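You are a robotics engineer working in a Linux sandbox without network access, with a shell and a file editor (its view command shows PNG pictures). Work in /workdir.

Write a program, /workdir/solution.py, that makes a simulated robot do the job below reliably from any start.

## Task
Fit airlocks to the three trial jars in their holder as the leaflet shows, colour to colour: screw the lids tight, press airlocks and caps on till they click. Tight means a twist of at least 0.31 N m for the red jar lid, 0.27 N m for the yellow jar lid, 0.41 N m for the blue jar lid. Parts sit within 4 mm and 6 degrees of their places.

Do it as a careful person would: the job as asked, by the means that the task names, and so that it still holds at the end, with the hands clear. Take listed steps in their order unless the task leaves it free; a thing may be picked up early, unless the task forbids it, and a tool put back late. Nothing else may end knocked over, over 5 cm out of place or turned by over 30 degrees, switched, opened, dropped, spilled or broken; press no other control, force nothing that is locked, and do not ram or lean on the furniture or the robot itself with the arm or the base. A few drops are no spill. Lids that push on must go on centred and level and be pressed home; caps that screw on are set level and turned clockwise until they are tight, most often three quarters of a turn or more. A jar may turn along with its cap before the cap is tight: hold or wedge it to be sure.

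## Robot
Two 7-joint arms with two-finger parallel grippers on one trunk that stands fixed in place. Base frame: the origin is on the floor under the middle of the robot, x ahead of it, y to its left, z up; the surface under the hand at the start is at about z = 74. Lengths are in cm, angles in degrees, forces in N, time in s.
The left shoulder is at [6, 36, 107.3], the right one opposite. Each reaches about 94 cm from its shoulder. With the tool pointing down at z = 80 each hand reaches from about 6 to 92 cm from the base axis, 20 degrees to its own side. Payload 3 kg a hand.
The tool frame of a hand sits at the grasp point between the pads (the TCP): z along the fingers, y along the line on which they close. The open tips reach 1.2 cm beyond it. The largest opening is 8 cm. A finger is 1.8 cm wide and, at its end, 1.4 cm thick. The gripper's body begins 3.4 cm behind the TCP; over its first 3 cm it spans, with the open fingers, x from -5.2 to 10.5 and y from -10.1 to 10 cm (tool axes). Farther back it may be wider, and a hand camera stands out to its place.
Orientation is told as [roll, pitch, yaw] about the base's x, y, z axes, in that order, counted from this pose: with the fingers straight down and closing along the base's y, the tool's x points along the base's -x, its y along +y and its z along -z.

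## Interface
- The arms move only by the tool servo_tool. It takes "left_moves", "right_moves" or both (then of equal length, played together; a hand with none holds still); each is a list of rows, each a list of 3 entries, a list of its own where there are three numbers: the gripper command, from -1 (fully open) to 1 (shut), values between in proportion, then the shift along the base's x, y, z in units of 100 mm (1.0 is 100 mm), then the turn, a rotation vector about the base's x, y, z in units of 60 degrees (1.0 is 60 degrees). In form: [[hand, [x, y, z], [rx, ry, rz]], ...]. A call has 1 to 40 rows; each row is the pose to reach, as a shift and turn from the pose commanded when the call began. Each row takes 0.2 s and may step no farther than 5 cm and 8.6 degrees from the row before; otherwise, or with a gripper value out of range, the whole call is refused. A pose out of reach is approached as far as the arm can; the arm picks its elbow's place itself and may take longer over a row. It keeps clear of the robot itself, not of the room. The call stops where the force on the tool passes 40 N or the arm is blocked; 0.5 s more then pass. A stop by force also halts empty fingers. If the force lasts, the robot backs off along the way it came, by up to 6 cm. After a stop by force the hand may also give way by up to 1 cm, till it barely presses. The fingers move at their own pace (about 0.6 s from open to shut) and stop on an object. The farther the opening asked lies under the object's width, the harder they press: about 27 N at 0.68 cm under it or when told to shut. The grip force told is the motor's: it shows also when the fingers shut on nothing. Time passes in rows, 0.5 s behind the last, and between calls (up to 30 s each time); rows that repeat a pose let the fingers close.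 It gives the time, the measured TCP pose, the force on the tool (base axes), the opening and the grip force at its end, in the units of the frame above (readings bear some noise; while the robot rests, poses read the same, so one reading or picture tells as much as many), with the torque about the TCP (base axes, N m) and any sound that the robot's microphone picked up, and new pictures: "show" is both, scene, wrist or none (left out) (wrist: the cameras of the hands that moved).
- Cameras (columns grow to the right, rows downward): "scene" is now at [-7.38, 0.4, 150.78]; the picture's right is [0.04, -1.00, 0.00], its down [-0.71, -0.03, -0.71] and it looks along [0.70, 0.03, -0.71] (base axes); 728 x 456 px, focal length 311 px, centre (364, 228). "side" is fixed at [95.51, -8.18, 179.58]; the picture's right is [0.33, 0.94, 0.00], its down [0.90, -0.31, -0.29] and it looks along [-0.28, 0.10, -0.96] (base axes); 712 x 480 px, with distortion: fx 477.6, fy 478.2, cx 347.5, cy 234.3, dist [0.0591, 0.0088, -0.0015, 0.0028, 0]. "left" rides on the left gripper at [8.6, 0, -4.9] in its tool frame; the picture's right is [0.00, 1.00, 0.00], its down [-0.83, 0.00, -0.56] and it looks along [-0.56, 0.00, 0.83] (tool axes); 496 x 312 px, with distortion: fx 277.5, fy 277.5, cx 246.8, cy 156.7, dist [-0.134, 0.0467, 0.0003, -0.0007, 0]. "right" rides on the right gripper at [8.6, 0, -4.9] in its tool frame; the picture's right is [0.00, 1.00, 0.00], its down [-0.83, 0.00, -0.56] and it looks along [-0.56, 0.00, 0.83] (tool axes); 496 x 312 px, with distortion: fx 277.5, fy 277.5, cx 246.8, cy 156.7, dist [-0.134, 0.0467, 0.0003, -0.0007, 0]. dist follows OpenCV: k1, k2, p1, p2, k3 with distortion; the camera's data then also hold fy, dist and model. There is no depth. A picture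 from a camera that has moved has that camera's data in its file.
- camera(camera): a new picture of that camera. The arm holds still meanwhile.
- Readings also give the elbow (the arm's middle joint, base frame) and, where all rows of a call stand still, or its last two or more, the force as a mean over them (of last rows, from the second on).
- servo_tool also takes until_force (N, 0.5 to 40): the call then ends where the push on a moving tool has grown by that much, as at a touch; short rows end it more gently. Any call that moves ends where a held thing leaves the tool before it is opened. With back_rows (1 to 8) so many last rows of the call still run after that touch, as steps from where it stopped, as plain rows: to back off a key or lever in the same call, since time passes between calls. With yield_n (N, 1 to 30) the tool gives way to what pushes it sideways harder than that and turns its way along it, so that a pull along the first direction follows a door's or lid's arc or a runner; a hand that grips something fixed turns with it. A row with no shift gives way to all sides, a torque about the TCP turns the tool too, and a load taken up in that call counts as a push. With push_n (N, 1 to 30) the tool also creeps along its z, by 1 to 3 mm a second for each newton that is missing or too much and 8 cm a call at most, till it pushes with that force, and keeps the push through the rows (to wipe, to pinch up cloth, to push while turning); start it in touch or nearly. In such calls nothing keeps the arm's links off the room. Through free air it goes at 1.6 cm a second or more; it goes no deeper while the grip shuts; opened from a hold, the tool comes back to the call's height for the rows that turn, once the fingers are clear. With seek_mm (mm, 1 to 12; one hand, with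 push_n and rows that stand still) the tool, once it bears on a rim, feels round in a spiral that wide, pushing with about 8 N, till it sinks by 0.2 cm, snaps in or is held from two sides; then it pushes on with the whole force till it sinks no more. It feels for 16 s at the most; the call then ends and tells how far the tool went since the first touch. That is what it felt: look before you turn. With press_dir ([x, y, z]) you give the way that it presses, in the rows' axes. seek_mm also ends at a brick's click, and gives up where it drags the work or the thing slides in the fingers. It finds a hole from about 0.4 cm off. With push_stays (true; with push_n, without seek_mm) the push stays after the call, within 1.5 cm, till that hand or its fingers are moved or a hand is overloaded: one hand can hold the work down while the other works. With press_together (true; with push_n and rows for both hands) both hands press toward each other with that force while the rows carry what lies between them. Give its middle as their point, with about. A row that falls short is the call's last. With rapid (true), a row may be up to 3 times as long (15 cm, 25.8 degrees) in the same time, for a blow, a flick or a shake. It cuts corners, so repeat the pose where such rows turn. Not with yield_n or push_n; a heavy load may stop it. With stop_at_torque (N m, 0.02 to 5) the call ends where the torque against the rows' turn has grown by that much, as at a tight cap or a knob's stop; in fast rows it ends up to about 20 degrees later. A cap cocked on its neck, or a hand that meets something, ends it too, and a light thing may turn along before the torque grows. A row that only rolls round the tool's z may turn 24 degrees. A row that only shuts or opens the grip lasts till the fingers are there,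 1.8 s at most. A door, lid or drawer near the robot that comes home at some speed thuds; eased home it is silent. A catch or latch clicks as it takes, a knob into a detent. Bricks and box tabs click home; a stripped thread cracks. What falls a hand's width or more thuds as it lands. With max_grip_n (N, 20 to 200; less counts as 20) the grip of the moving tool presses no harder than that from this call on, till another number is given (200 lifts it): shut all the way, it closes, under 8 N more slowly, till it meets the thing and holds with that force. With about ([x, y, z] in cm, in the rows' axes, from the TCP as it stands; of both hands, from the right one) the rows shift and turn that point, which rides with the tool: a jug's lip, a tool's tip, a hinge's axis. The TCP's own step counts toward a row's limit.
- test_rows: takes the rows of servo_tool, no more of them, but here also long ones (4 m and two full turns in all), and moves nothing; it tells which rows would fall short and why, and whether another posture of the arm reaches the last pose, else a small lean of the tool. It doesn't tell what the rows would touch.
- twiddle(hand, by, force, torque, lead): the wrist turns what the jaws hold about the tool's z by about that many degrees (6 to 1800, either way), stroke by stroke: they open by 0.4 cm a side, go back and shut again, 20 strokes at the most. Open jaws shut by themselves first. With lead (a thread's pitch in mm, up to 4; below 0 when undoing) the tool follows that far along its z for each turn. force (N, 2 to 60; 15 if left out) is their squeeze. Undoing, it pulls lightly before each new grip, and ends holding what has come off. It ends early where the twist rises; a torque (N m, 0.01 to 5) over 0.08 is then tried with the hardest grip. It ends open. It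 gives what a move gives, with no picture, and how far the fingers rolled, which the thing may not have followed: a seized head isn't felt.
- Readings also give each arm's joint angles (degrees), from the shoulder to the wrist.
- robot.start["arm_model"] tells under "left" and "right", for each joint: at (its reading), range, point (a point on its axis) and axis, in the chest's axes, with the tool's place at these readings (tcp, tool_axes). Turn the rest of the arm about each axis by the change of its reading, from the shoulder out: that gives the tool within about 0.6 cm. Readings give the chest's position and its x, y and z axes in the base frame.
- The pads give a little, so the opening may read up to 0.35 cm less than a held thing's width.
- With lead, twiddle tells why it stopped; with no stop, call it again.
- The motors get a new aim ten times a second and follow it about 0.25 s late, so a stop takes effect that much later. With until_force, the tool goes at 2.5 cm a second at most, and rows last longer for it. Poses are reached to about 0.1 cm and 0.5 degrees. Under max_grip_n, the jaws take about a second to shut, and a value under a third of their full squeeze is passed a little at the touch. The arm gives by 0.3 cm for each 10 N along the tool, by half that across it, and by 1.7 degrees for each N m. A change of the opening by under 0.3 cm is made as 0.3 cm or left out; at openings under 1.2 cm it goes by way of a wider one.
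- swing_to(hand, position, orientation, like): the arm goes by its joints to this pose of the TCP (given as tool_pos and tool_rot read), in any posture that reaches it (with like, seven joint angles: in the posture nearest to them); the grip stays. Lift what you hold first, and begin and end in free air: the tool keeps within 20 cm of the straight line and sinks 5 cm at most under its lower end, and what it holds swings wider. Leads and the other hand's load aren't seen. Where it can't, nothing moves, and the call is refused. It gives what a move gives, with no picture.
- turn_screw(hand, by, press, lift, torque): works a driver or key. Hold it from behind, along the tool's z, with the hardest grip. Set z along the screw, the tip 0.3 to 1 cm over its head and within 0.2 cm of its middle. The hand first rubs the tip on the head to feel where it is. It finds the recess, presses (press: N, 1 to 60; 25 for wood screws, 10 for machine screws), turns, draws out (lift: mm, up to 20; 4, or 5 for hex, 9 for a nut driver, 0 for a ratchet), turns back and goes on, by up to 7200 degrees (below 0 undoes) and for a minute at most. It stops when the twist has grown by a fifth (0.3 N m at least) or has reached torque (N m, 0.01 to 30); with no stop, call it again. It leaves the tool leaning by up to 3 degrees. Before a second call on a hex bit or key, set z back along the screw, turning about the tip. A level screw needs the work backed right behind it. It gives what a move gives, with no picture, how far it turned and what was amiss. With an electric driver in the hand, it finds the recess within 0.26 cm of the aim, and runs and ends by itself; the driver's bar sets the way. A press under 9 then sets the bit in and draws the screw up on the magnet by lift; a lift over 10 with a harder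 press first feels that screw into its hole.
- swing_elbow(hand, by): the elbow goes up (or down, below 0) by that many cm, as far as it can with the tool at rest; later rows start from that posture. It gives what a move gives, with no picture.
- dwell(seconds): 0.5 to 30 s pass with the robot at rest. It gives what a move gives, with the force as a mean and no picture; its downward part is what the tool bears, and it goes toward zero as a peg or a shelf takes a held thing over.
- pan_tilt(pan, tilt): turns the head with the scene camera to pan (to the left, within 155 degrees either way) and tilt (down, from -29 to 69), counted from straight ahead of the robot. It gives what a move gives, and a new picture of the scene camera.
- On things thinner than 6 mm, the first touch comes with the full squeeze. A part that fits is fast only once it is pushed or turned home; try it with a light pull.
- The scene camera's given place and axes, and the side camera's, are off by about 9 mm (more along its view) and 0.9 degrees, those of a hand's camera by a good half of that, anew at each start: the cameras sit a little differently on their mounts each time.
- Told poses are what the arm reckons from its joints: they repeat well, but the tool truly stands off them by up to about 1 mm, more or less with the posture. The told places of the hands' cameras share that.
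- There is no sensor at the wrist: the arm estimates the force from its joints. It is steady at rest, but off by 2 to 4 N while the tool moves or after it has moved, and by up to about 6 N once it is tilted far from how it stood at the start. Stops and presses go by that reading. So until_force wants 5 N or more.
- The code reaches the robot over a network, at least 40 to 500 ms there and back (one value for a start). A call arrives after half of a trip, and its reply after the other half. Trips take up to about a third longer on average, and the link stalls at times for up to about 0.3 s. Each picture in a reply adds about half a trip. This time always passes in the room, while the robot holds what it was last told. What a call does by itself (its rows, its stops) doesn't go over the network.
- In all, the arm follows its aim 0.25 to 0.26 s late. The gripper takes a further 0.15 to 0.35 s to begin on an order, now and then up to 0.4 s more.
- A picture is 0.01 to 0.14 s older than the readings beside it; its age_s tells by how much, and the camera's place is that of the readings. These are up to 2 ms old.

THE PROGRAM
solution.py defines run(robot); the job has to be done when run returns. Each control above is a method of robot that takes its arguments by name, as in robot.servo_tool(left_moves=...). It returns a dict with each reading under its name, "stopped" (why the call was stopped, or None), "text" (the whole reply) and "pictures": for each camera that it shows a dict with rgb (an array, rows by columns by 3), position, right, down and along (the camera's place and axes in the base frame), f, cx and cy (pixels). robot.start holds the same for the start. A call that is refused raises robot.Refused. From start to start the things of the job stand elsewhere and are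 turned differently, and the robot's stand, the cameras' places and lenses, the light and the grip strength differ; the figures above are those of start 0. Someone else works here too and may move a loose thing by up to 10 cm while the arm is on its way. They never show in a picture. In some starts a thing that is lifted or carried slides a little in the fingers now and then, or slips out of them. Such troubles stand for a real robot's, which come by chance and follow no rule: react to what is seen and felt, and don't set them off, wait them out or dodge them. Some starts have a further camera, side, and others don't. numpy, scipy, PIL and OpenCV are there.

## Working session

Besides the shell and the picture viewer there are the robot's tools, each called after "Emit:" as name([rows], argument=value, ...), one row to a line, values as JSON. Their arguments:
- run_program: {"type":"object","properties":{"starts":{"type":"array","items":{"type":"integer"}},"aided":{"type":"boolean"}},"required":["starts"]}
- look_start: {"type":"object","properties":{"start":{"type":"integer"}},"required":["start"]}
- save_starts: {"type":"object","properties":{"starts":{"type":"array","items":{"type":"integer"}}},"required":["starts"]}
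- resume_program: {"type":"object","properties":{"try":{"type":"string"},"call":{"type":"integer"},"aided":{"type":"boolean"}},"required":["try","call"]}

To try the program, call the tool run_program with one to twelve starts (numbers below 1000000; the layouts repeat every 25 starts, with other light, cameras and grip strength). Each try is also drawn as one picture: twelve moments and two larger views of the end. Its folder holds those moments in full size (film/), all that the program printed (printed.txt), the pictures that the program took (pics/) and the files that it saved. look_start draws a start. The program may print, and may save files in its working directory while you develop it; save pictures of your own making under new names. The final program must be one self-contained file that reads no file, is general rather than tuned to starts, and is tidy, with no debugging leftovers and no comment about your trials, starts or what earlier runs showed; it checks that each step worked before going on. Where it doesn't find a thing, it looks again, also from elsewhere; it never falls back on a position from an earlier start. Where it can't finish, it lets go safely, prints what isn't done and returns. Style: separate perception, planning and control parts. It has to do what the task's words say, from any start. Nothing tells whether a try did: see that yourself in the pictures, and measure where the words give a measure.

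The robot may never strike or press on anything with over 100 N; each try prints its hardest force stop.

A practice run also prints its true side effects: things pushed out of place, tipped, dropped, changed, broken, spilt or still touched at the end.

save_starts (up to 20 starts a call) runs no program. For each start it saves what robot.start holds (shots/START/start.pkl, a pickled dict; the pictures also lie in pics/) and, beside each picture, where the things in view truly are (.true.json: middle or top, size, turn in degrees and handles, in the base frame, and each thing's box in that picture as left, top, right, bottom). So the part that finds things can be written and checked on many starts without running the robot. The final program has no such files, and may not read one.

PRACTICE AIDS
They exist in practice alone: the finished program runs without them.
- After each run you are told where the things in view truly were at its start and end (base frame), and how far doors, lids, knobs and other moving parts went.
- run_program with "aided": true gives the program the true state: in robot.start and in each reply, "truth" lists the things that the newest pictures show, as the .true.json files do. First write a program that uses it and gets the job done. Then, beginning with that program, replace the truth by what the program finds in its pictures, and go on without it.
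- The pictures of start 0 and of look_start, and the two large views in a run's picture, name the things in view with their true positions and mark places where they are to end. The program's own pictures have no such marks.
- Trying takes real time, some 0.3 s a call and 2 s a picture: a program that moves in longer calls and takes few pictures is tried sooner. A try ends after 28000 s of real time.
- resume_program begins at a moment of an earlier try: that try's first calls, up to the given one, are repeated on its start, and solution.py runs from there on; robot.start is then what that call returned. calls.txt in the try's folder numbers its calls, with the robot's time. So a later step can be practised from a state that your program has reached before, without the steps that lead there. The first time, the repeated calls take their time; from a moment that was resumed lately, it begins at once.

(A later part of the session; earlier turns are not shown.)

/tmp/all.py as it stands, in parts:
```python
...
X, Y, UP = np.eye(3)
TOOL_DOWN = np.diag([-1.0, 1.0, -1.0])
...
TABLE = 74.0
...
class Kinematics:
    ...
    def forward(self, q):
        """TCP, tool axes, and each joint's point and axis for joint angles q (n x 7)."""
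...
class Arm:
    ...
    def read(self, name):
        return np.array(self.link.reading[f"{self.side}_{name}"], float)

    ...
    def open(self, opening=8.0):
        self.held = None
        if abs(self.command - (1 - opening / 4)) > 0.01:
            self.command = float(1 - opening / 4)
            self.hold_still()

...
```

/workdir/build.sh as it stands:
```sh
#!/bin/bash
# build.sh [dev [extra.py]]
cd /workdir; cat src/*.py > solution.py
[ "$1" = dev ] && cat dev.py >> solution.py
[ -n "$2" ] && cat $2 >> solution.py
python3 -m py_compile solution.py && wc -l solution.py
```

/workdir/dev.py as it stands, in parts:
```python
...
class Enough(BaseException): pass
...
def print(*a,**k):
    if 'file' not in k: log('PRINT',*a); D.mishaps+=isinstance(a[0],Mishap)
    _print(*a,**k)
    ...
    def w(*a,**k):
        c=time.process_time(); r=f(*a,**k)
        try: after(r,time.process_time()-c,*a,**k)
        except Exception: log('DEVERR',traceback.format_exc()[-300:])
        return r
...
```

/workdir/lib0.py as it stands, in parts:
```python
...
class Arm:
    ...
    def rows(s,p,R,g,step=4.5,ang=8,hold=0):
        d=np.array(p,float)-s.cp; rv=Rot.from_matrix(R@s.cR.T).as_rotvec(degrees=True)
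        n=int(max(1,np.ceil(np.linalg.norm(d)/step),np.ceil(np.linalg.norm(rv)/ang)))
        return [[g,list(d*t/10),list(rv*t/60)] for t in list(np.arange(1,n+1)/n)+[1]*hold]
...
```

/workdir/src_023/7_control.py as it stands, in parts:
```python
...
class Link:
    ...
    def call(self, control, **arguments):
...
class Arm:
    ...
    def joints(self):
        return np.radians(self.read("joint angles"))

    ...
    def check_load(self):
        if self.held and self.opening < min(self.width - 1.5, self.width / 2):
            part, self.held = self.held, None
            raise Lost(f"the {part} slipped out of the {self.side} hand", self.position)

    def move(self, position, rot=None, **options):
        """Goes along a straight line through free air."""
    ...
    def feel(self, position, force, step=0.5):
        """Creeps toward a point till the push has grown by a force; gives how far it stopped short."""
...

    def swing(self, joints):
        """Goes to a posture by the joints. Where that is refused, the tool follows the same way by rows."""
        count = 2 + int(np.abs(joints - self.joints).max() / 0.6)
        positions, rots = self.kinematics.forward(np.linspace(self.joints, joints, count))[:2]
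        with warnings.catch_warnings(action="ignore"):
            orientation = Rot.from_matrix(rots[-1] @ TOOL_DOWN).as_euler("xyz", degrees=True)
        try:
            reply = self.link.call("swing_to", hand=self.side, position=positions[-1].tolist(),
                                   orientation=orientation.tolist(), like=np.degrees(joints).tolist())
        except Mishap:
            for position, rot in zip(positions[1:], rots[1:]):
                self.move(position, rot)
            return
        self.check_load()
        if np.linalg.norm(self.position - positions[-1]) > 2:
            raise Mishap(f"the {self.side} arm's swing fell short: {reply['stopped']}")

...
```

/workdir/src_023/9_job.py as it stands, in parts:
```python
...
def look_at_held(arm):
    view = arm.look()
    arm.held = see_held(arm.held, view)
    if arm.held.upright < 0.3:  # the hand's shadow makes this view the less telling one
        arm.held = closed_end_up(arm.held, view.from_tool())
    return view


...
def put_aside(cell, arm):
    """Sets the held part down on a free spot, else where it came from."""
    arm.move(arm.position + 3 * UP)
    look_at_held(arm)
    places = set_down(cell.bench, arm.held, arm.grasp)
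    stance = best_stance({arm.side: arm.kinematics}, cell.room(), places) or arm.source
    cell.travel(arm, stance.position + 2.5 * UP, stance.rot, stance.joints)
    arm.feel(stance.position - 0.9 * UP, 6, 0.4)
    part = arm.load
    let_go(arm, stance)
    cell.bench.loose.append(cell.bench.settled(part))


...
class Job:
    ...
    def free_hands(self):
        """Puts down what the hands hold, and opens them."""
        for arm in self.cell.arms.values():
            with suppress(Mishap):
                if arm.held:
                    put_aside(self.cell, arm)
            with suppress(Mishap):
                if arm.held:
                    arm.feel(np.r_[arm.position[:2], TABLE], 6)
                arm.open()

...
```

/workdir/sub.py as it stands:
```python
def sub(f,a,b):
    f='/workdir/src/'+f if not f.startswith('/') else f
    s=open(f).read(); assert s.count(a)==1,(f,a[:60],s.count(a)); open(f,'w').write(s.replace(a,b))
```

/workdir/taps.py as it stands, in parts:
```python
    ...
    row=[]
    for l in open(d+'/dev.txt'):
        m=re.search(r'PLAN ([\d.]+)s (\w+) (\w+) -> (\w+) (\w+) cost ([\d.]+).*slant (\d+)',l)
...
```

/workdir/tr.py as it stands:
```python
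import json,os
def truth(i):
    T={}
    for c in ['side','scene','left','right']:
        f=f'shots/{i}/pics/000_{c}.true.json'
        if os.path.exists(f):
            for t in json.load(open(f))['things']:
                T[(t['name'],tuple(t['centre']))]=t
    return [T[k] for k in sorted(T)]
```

Emit:
resume_program(try="023_start127", call=366)

```text
start 127: the program ran to its end; ended at 679 s after 6 calls; force stops 0; side effects: al lock yellow is still touched; picture: runs/024_start127/film.png
truly, at the start (base frame, cm): red trial jar middle [75.2, 2.2, 80.4], turned -97.0 degrees; white float middle [83.1, -18.7, 75.6], turned -134.0 degrees; yellow trial jar middle [87.1, 30.7, 79.4], turned 114.0 degrees; white float middle [69.5, -24.0, 76.6], turned -90.0 degrees; blue trial jar middle [76.2, 10.5, 80.4], turned -146.0 degrees; white float middle [83.4, -34.2, 75.0], turned -128.0 degrees; red jar lid middle [66.8, 30.7, 75.9], turned 66.0 degrees; red airlock middle [74.5, -24.4, 76.7], turned -178.0 degrees; red airlock cap middle [75.3, -9.5, 75.6], turned 118.0 degrees; yellow jar lid middle [70.5, 21.0, 75.9], turned 99.0 degrees; yellow airlock middle [81.4, -25.3, 76.6], turned 166.0 degrees; yellow airlock cap middle [67.3, -40.0, 74.6], turned 101.0 degrees; blue jar lid middle [57.3, 31.5, 75.9], turned -44.0 degrees; blue airlock middle [82.4, -7.8, 76.6], turned -7.0 degrees; blue airlock cap middle [60.8, -17.6, 75.6], turned 97.0 degrees; jar holder middle [64.0, 1.0, 76.8], turned -90.0 degrees
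truly, at the end (base frame, cm): red trial jar middle [64.9, 10.7, 81.4], turned -161.0 degrees; white float middle [83.1, -18.7, 75.6], turned -134.0 degrees; yellow trial jar middle [65.0, 0.9, 81.4], turned -33.0 degrees; white float middle [69.5, -24.0, 76.6], turned -90.0 degrees; blue trial jar middle [64.9, -8.6, 81.4], turned 52.0 degrees; white float middle [83.4, -34.2, 75.0], turned -128.0 degrees; red jar lid middle [64.9, 10.7, 86.6], turned -128.0 degrees; red airlock middle [64.9, 10.7, 89.6], turned 6.0 degrees; red airlock cap middle [49.0, 20.0, 74.6], turned 88.0 degrees; yellow jar lid middle [65.0, 0.9, 86.6], turned -100.0 degrees; yellow airlock middle [65.6, 0.8, 97.3], turned 127.0 degrees; yellow airlock cap middle [67.3, -40.0, 74.6], turned 101.0 degrees; blue jar lid middle [64.9, -8.6, 86.6], turned -15.0 degrees; blue airlock middle [82.7, -5.1, 76.5], turned 84.0 degrees; blue airlock cap middle [60.8, -17.6, 75.6], turned 97.0 degrees; jar holder middle [64.0, 1.0, 76.8], turned -90.0 degrees
start [ -75.  -25.   65.  145. -118.  -28.  -56.] [ 47.8 -31.6  98. ] 3.23
refused full [-24.   1.  47. 138. -65.  26. -36.] [ 57. -16.  98.] it found no way there; nothing moved
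ok 0.25 [ -62.  -18.   61.  143. -105.  -15.  -51.] t671 -> [ -63.  -19.   62.  144. -102.  -15.  -53.] [ 53.5 -26.4 100.8] 3.23
ok 0.5 [-49. -12.  56. 141. -91.  -1. -46.] t672 -> [-47. -11.  54. 141. -92.  -0. -46.] [ 56.9 -22.1 102.4] 3.23
ok 0.75 [-37.  -5.  52. 140. -78.  12. -41.] t674 -> [-34.  -5.  50. 140. -78.  13. -41.] [ 58.  -18.6 101.6] 3.23
ok 1 [-24.   1.  47. 138. -65.  26. -36.] t675 -> [-30.   1.  53. 138. -66.  26. -36.] [ 56.6 -15.5  98.2] 3.23
ok full [  14.   51.    6.   63.   48.   97. -123.] t679 -> [  12.   51.    9.   64.   46.   96. -123.] [65.6  0.8 98.5] 3.23
end [  12.   51.    9.   64.   46.   96. -123.] [65.6  0.8 98.5] 3.23
```

```bash
cd /workdir && python3 - <<'E'
from sub import sub
sub('7_control.py','''    def swing(self, joints):
        """Goes to a posture by the joints. Where that is refused, the tool follows the same way by rows."""
        count = 2 + int(np.abs(joints - self.joints).max() / 0.6)
        positions, rots = self.kinematics.forward(np.linspace(self.joints, joints, count))[:2]
        with warnings.catch_warnings(action="ignore"):
            orientation = Rot.from_matrix(rots[-1] @ TOOL_DOWN).as_euler("xyz", degrees=True)
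        try:
            reply = self.link.call("swing_to", hand=self.side, position=positions[-1].tolist(),
                                   orientation=orientation.tolist(), like=np.degrees(joints).tolist())
        except Mishap:
            for position, rot in zip(positions[1:], rots[1:]):
                self.move(position, rot)
            return
        self.check_load()
        if np.linalg.norm(self.position - positions[-1]) > 2:
''','''    def swing(self, joints, splits=3):
        """Goes to a posture by the joints; where that is refused, by halves, and the shortest ways by rows."""
        (position,), (rot,) = self.kinematics.forward(joints)[:2]
        with warnings.catch_warnings(action="ignore"):
            orientation = Rot.from_matrix(rot @ TOOL_DOWN).as_euler("xyz", degrees=True)
        try:
            reply = self.link.call("swing_to", hand=self.side, position=position.tolist(),
                                   orientation=orientation.tolist(), like=np.degrees(joints).tolist())
        except Mishap:
            if not splits:
                return self.move(position, rot)
            self.swing((self.joints + joints) / 2, splits - 1)
            return self.swing(joints, splits - 1)
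        self.check_load()
        if np.linalg.norm(self.position - position) > 2:
''')
sub('9_job.py','''    arm.move(arm.position + 3 * UP)
    look_at_held(arm)
    places''','''    if arm.position[2] < TABLE + 22:
        arm.move(arm.position + 3 * UP)
    look_at_held(arm)
    places''')
sub('9_job.py','''arm.feel(np.r_[arm.position[:2], TABLE], 6)''','''arm.feel(np.r_[arm.position[:2], TABLE], 10)''')
E
for d in runs/019_* runs/02[123]_*; do grep -H -B3 -A5 "slipped out" $d/dev.txt | grep "PLAN\|slipped\|stopped\|^[^ ]*-      \|heard\|shut" | sed 's/runs\///; s/\/dev.txt//; s/; the commanded.*//; s/stopped servo_tool//' | cut -c1-150; done
```

```text
019_start108-[524 1099s w2162]   shut 3.16/3.30 F41.2
019_start108-[526 1102s w2169] heard thud
019_start108-[526 1102s w2169]  stopped in row 7 (left hand): the held thing left the tool
019_start108:[526 1102s w2169] PRINT the red airlock slipped out of the left hand
019_start108-[527 1104s w2171] heard thud
021_start101-[158 311s w575]   shut 5.38/5.50 F35.4
021_start101-[159 312s w577]  stopped in row 2 (left hand): the held thing left the tool
021_start101:[160 314s w579] PRINT the blue lid slipped out of the left hand
021_start101-      blue lid r0.90 at [57.66 39.22 75.95] t0.0 ERR[-0.04 -0.08  0.05] t0
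021_start101-[169 336s w605] PLAN 0.2s yellow lid -> yellow left cost 0.15 open 7.1 w5.5 off [0.   0.   0.45] slant 0 lean 0
021_start106-[299 576s w1159] heard thud
021_start106-[299 576s w1159] stopped swing_to stopped (right hand): the held thing left the tool
021_start106:[300 578s w1161] PRINT the blue airlock slipped out of the right hand
021_start106-      blue airlock r0.75 at [ 49.24 -33.68  75.65] t90.0 ERR[-0.06 -0.08 -0.05] t90
021_start106-[311 601s w1192] PLAN 0.5s blue airlock -> blue right cost 0.32 open 4.9 w3.3 off [0.  0.  2.4] slant 50 lean 40
021_start117-[347 732s w1310] heard thud
021_start117-[347 732s w1310]  stopped in row 7 (right hand): the held thing left the tool
021_start117:[348 734s w1314] PRINT the yellow airlock slipped out of the right hand
021_start117-      yellow airlock r0.71 at [54.07 26.26 76.65] t90.0 ERR[ 0.07 -0.04  0.05] t91
021_start117-[358 759s w1345] PLAN 0.4s yellow airlock -> yellow right cost 0.20 open 4.9 w3.3 off [0.  0.  2.4] slant 50 lean 40
021_start119-[167 294s w533]   shut 5.38/5.50 F43.1
021_start119-[168 295s w535]  stopped in row 2 (left hand): the held thing left the tool
021_start119:[169 296s w536] PRINT the blue lid slipped out of the left hand
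021_start119-      blue lid r0.88 at [54.53 36.61 75.95] t0.0 ERR[-0.07  0.11  0.05] t0
021_start119-[178 320s w563] PLAN 0.2s blue lid -> blue left cost 0.22 open 7.1 w5.5 off [0.   0.   0.45] slant 0 lean 0
021_start119-[343 602s w1130]   shut 3.14/3.30 F43.2
021_start119-[344 604s w1133]  stopped in row 2 (right hand): the held thing left the tool
021_start119:[344 604s w1133] PRINT the red airlock slipped out of the right hand
021_start119-      red airlock r0.75 at [43.11 23.91 75.65] t90.0 ERR[-0.09  0.01  0.05] t90
021_start119-[356 625s w1165] PLAN 0.3s red airlock -> red right cost 0.44 open 4.9 w3.3 off [0.  0.  2.4] slant 50 lean 40
021_start125-[780 1734s w2734]   shut 6.16/6.10 F32.1
021_start125-[782 1736s w2739]  stopped in row 1 (right hand): the held thing left the tool
021_start125:[783 1739s w2743] PRINT the yellow airlock slipped out of the right hand
021_start133-[349 684s w1360]   shut 6.07/6.10 F28.2
021_start133-[351 685s w1364]  stopped in row 1 (right hand): the held thing left the tool
021_start133:[352 688s w1368] PRINT the red airlock slipped out of the right hand
021_start133-      red airlock r0.63 at [ 76.2  -23.14  76.71] t94.3 ERR[-0.   -0.04  0.01] t90
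021_start133-[362 710s w1428] PLAN 17.7s red airlock -> None right cost 2.49 open 7.7 w6.1 off [1.8  0.   0.85] slant 90 lean 16
022_start118-[303 546s w1040]   shut 3.19/3.30 F40.0
022_start118-[305 549s w1045]  stopped in row 5 (left hand): the held thing left the tool
022_start118:[305 549s w1045] PRINT the blue airlock slipped out of the left hand
022_start118-      blue airlock r0.63 at [63.48 37.74 76.65] t90.0 ERR[-0.02  0.04 -0.05] t90
022_start118-[315 572s w1073] PLAN 0.3s blue airlock -> blue left cost 0.43 open 4.9 w3.3 off [0.  0.  2.4] slant 50 lean 41
022_start124-[55 108s w187] heard thud
022_start124-[55 108s w187] stopped swing_to stopped (right hand): the held thing left the tool
022_start124:[55 108s w187] PRINT the red cap slipped out of the right hand
022_start124-      red cap r0.90 at [44.99  9.91 74.6 ] t0.0 ERR[-0.11  0.11  0.  ] t0
022_start124-[65 128s w213] PLAN 0.4s yellow jar -> yellow left cost 0.33 open 7.2 w5.6 off [0.  0.  2.8] slant 45 lean 45
022_start124-[287 505s w960]   shut 3.13/3.30 F36.1
022_start124-[289 508s w965]  stopped in row 5 (right hand): the held thing left the tool
022_start124:[289 508s w965] PRINT the red airlock slipped out of the right hand
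022_start124-      red airlock r0.67 at [ 98.32 -40.42  75.73] t95.1 ERR[-0.08  0.18  0.03] t90
022_start124-[299 529s w996] PLAN 3.7s blue airlock -> None right cost 1.22 open 4.9 w3.3 off [0.3 0.  3.3] slant 90 lean 0
023_start175-[384 732s w1382]   shut 3.16/3.30 F27.9
023_start175-[386 734s w1387]  stopped in row 1 (right hand): the held thing left the tool
023_start175:[386 734s w1387] PRINT the yellow airlock slipped out of the right hand
023_start175-      yellow airlock r0.75 at [48.28 25.26 75.65] t90.0 ERR[0.08 0.06 0.05] t90
023_start175-[397 755s w1415] PLAN 1.0s yellow airlock -> yellow left cost 1.60 open 4.9 w3.3 off [0.6 0.  2.4] slant 90 lean 8
```

```bash
cd /workdir && cat > t30.py <<'E'
import glob,re,collections
rows=[]
for d in sorted(glob.glob('runs/019_*')+glob.glob('runs/02[1235-9]_*')+glob.glob('runs/03*')):
    try: lines=open(d+'/dev.txt').read().split('\n')
    except: continue
    cur=None;k=0
    for l in lines:
        m=re.search(r'PLAN [\d.]+s (\w+) (\w+) -> (\w+) .* w([\d.]+) off \[(.*)\] slant (\d+) lean (\d+)',l)
        if m: cur=dict(run=d[5:8]+'/'+d[14:],kind=m[2],w=m[4],off=' '.join(m[5].split()),slant=m[6],lean=m[7],got=False,res='',moved=None); continue
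        if cur and ' shut ' in l and not cur['got']: cur['got']=True; k+=1; cur['k']=k; cur['t']=l.split()[1]; rows.append(cur)
        if cur and cur['got']:
            m=re.search(r' held v.* moved \[(.*)\] ([\d.]+)',l)
            if m:
                v=[float(x) for x in m[1].split()]; s=sum(x*x for x in v)**.5
                if s>.35 or float(m[2])>5: cur['res']+=f' slid {s:.1f}/{m[2]}'
            if 'slipped' in l: cur['res']+=' DROP'
            if 'TIGHTEN' in l: cur=None
print(collections.Counter(r['kind'] for r in rows))
for r in rows:
    if r['res']: print(r['run'],'#',r['k'],r['t'],r['kind'],'w',r['w'],'off',r['off'],'slant',r['slant'],'lean',r['lean'],r['res'])
print(collections.Counter((r['w'],r['off'],int(r['slant'])+int(r['lean'])>75) for r in rows if r['kind']=='airlock').most_common())
E
python3 t30.py
```

```text
Counter({'airlock': 162, 'jar': 136, 'cap': 121, 'lid': 118, 'float': 102})
019/102 # 1 113s cap w 3.9 off 0. 0. 0.8 slant 0 lean 0  slid 0.8/17.7
019/103 # 1 128s cap w 3.9 off 0. 0. 1. slant 20 lean 20  slid 0.1/26.2
019/103 # 5 270s jar w 5.6 off 0. 0. 2.8 slant 75 lean 21  slid 0.4/8.4 slid 0.8/10.8 slid 0.6/8.9 slid 0.5/14.2
019/103 # 6 464s jar w 5.6 off 0. 0. 2.8 slant 75 lean 15  slid 0.5/7.5 slid 0.9/14.7
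019/103 # 7 647s jar w 5.6 off 0. 0. 2.8 slant 75 lean 15  slid 0.5/8.4 slid 0.6/10.9 slid 0.6/10.5 slid 0.5/0.4 slid 0.4/7.3
019/103 # 8 827s jar w 5.6 off 0. 0. 2.8 slant 75 lean 15  slid 0.6/10.2 slid 0.7/11.8 slid 0.4/9.1 slid 0.7/12.6
019/103 # 9 1019s jar w 5.6 off 0. 0. 2.8 slant 75 lean 15  slid 0.4/7.6 slid 0.5/3.0 slid 1.5/45.1
019/104 # 4 225s jar w 5.6 off 0. 0. 2.8 slant 0 lean 0  slid 3.0/0.4
019/104 # 12 1013s airlock w 3.3 off 0. 0. 2.4 slant 60 lean 33  slid 0.1/6.2
019/105 # 8 680s airlock w 3.3 off 0.3 0. -0.8 slant 80 lean 10  slid 0.5/23.5
019/105 # 10 796s airlock w 3.3 off 0.3 0. -0.8 slant 90 lean 8  slid 0.4/5.9
019/105 # 14 985s float w 2.1 off 0. 0. 1.7 slant 20 lean 20  slid 0.4/0.1
019/107 # 1 131s cap w 3.9 off 0. 0. 0.8 slant 0 lean 0  slid 0.4/2.1
019/107 # 5 259s lid w 5.5 off 0. 0. 0.45 slant 0 lean 0  slid 1.9/40.3 slid 1.6/5.8 slid 0.4/9.7
019/107 # 6 985s jar w 5.6 off 0. 0. 2.8 slant 75 lean 21  slid 1.6/4.9
019/107 # 9 1846s airlock w 3.3 off 0.3 0. -0.8 slant 110 lean 20  slid 0.5/22.2
019/108 # 2 152s jar w 5.6 off 0. 0. 2.8 slant 75 lean 15  slid 0.4/5.5 slid 0.4/9.0 slid 0.7/12.9
019/108 # 14 1099s airlock w 3.3 off 0. 0. 2.4 slant 50 lean 40  DROP
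019/110 # 6 527s lid w 5.5 off 0. 0. 0.45 slant 0 lean 17  slid 2.1/44.7 slid 2.1/43.9
019/110 # 7 590s lid w 5.5 off 0. 0. 0.45 slant 0 lean 0  slid 0.1/6.0
019/110 # 8 750s airlock w 3.3 off 0. 0. 1. slant 50 lean 33  slid 0.1/5.1
019/112 # 4 421s jar w 5.6 off 0. 0. 2.8 slant 75 lean 15  slid 0.5/6.7
019/112 # 5 835s jar w 5.6 off 0. 0. 2.8 slant 75 lean 15  slid 0.5/8.7 slid 2.3/46.2
019/112 # 7 1584s jar w 5.6 off 0. 0. 2.8 slant 75 lean 15  slid 0.5/6.5
019/112 # 8 1997s jar w 5.6 off 0. 0. 2.8 slant 75 lean 15  slid 0.5/8.6
021/101 # 6 311s lid w 5.5 off 0. 0. 0.45 slant 0 lean 0  DROP
021/106 # 9 568s airlock w 6.5 off 0.5 0. 1.1 slant 100 lean 20  DROP
021/114 # 8 500s airlock w 3.3 off 0.3 0. 3.3 slant 100 lean 12  slid 0.7/0.5
021/115 # 3 163s jar w 5.6 off 0. 0. 2.8 slant 45 lean 45  slid 0.7/0.3
021/117 # 5 265s lid w 5.5 off 0. 0. 0.45 slant 0 lean 22  slid 1.3/0.2
021/117 # 10 728s airlock w 3.3 off 0. 0. 2.4 slant 50 lean 40  DROP
021/119 # 7 294s lid w 5.5 off 0. 0. 0.45 slant 0 lean 0  DROP
021/119 # 11 602s airlock w 3.3 off 0. 0. 2.4 slant 50 lean 40  DROP
021/125 # 15 1734s airlock w 6.1 off 1.6 0. 0.85 slant 101 lean 43  DROP
021/133 # 12 684s airlock w 6.1 off 1.8 0. 0.85 slant 90 lean 8  DROP
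022/116 # 8 504s airlock w 3.3 off 0. 0. 1. slant 90 lean 0  slid 0.9/0.6
022/118 # 10 546s airlock w 3.3 off 0.6 0. 2.4 slant 50 lean 41  DROP
022/122 # 1 121s jar w 5.6 off 0. 0. 2.8 slant 0 lean 0  slid 2.7/0.4
022/124 # 1 101s cap w 3.9 off 0. 0. 0.8 slant 0 lean 0  DROP
022/124 # 9 505s airlock w 3.3 off 0.6 0. 2.4 slant 50 lean 40  DROP
022/150 # 6 290s jar w 5.6 off 0. 0. 2.8 slant 75 lean 15  slid 0.6/10.2
022/150 # 7 493s jar w 5.6 off 0. 0. 2.8 slant 75 lean 15  slid 0.5/8.8
022/150 # 8 693s jar w 5.6 off 0. 0. 2.8 slant 75 lean 15  slid 0.8/13.8
022/150 # 9 916s jar w 5.6 off 0. 0. 2.8 slant 75 lean 17  slid 0.6/9.8
023/175 # 3 204s jar w 5.6 off 0. 0. 2.8 slant 0 lean 0  slid 1.1/0.4
023/175 # 13 732s airlock w 3.3 off 0. 0. 1. slant 80 lean 10  DROP
[(('3.3', '0. 0. 2.4', True), 54), (('3.3', '0. 0. 2.4', False), 28), (('6.1', '1.8 0. 0.85', True), 19), (('3.3', '0.6 0. 2.4', True), 17), (('6.5', '0.5 0. 1.1', True), 13), (('3.3', '0.3 0. 3.3', True), 7), (('3.3', '0. 0. 1.', True), 7), (('3.3', '0.7 0. -0.8', True), 5), (('3.3', '0.3 0. -0.8', True), 5), (('3.3', '0.6 0. 1.', True), 4), (('6.1', '1.6 0. 0.85', True), 2), (('3.3', '0.6 0. 2.4', False), 1)]
```

```bash
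cd /workdir && export OMP_NUM_THREADS=1 OPENBLAS_NUM_THREADS=1 && ./build.sh dev && timeout 500 python3 mock.py 1 3 2>&1 | tail -5; rm -rf src_025 && cp -r src src_025
```

```text
2204 solution.py
3 1 103s plan 95s calls 341 STAGE cap(-10,-5) 1.4 | STAGE cap(16,-10) 0.6 | STAGE jar(28,33) 1.6 | STAGE airlock(17,-26) 3.1 w6.1 | STAGE airlock(21,-17) 3.0 w6.1
```

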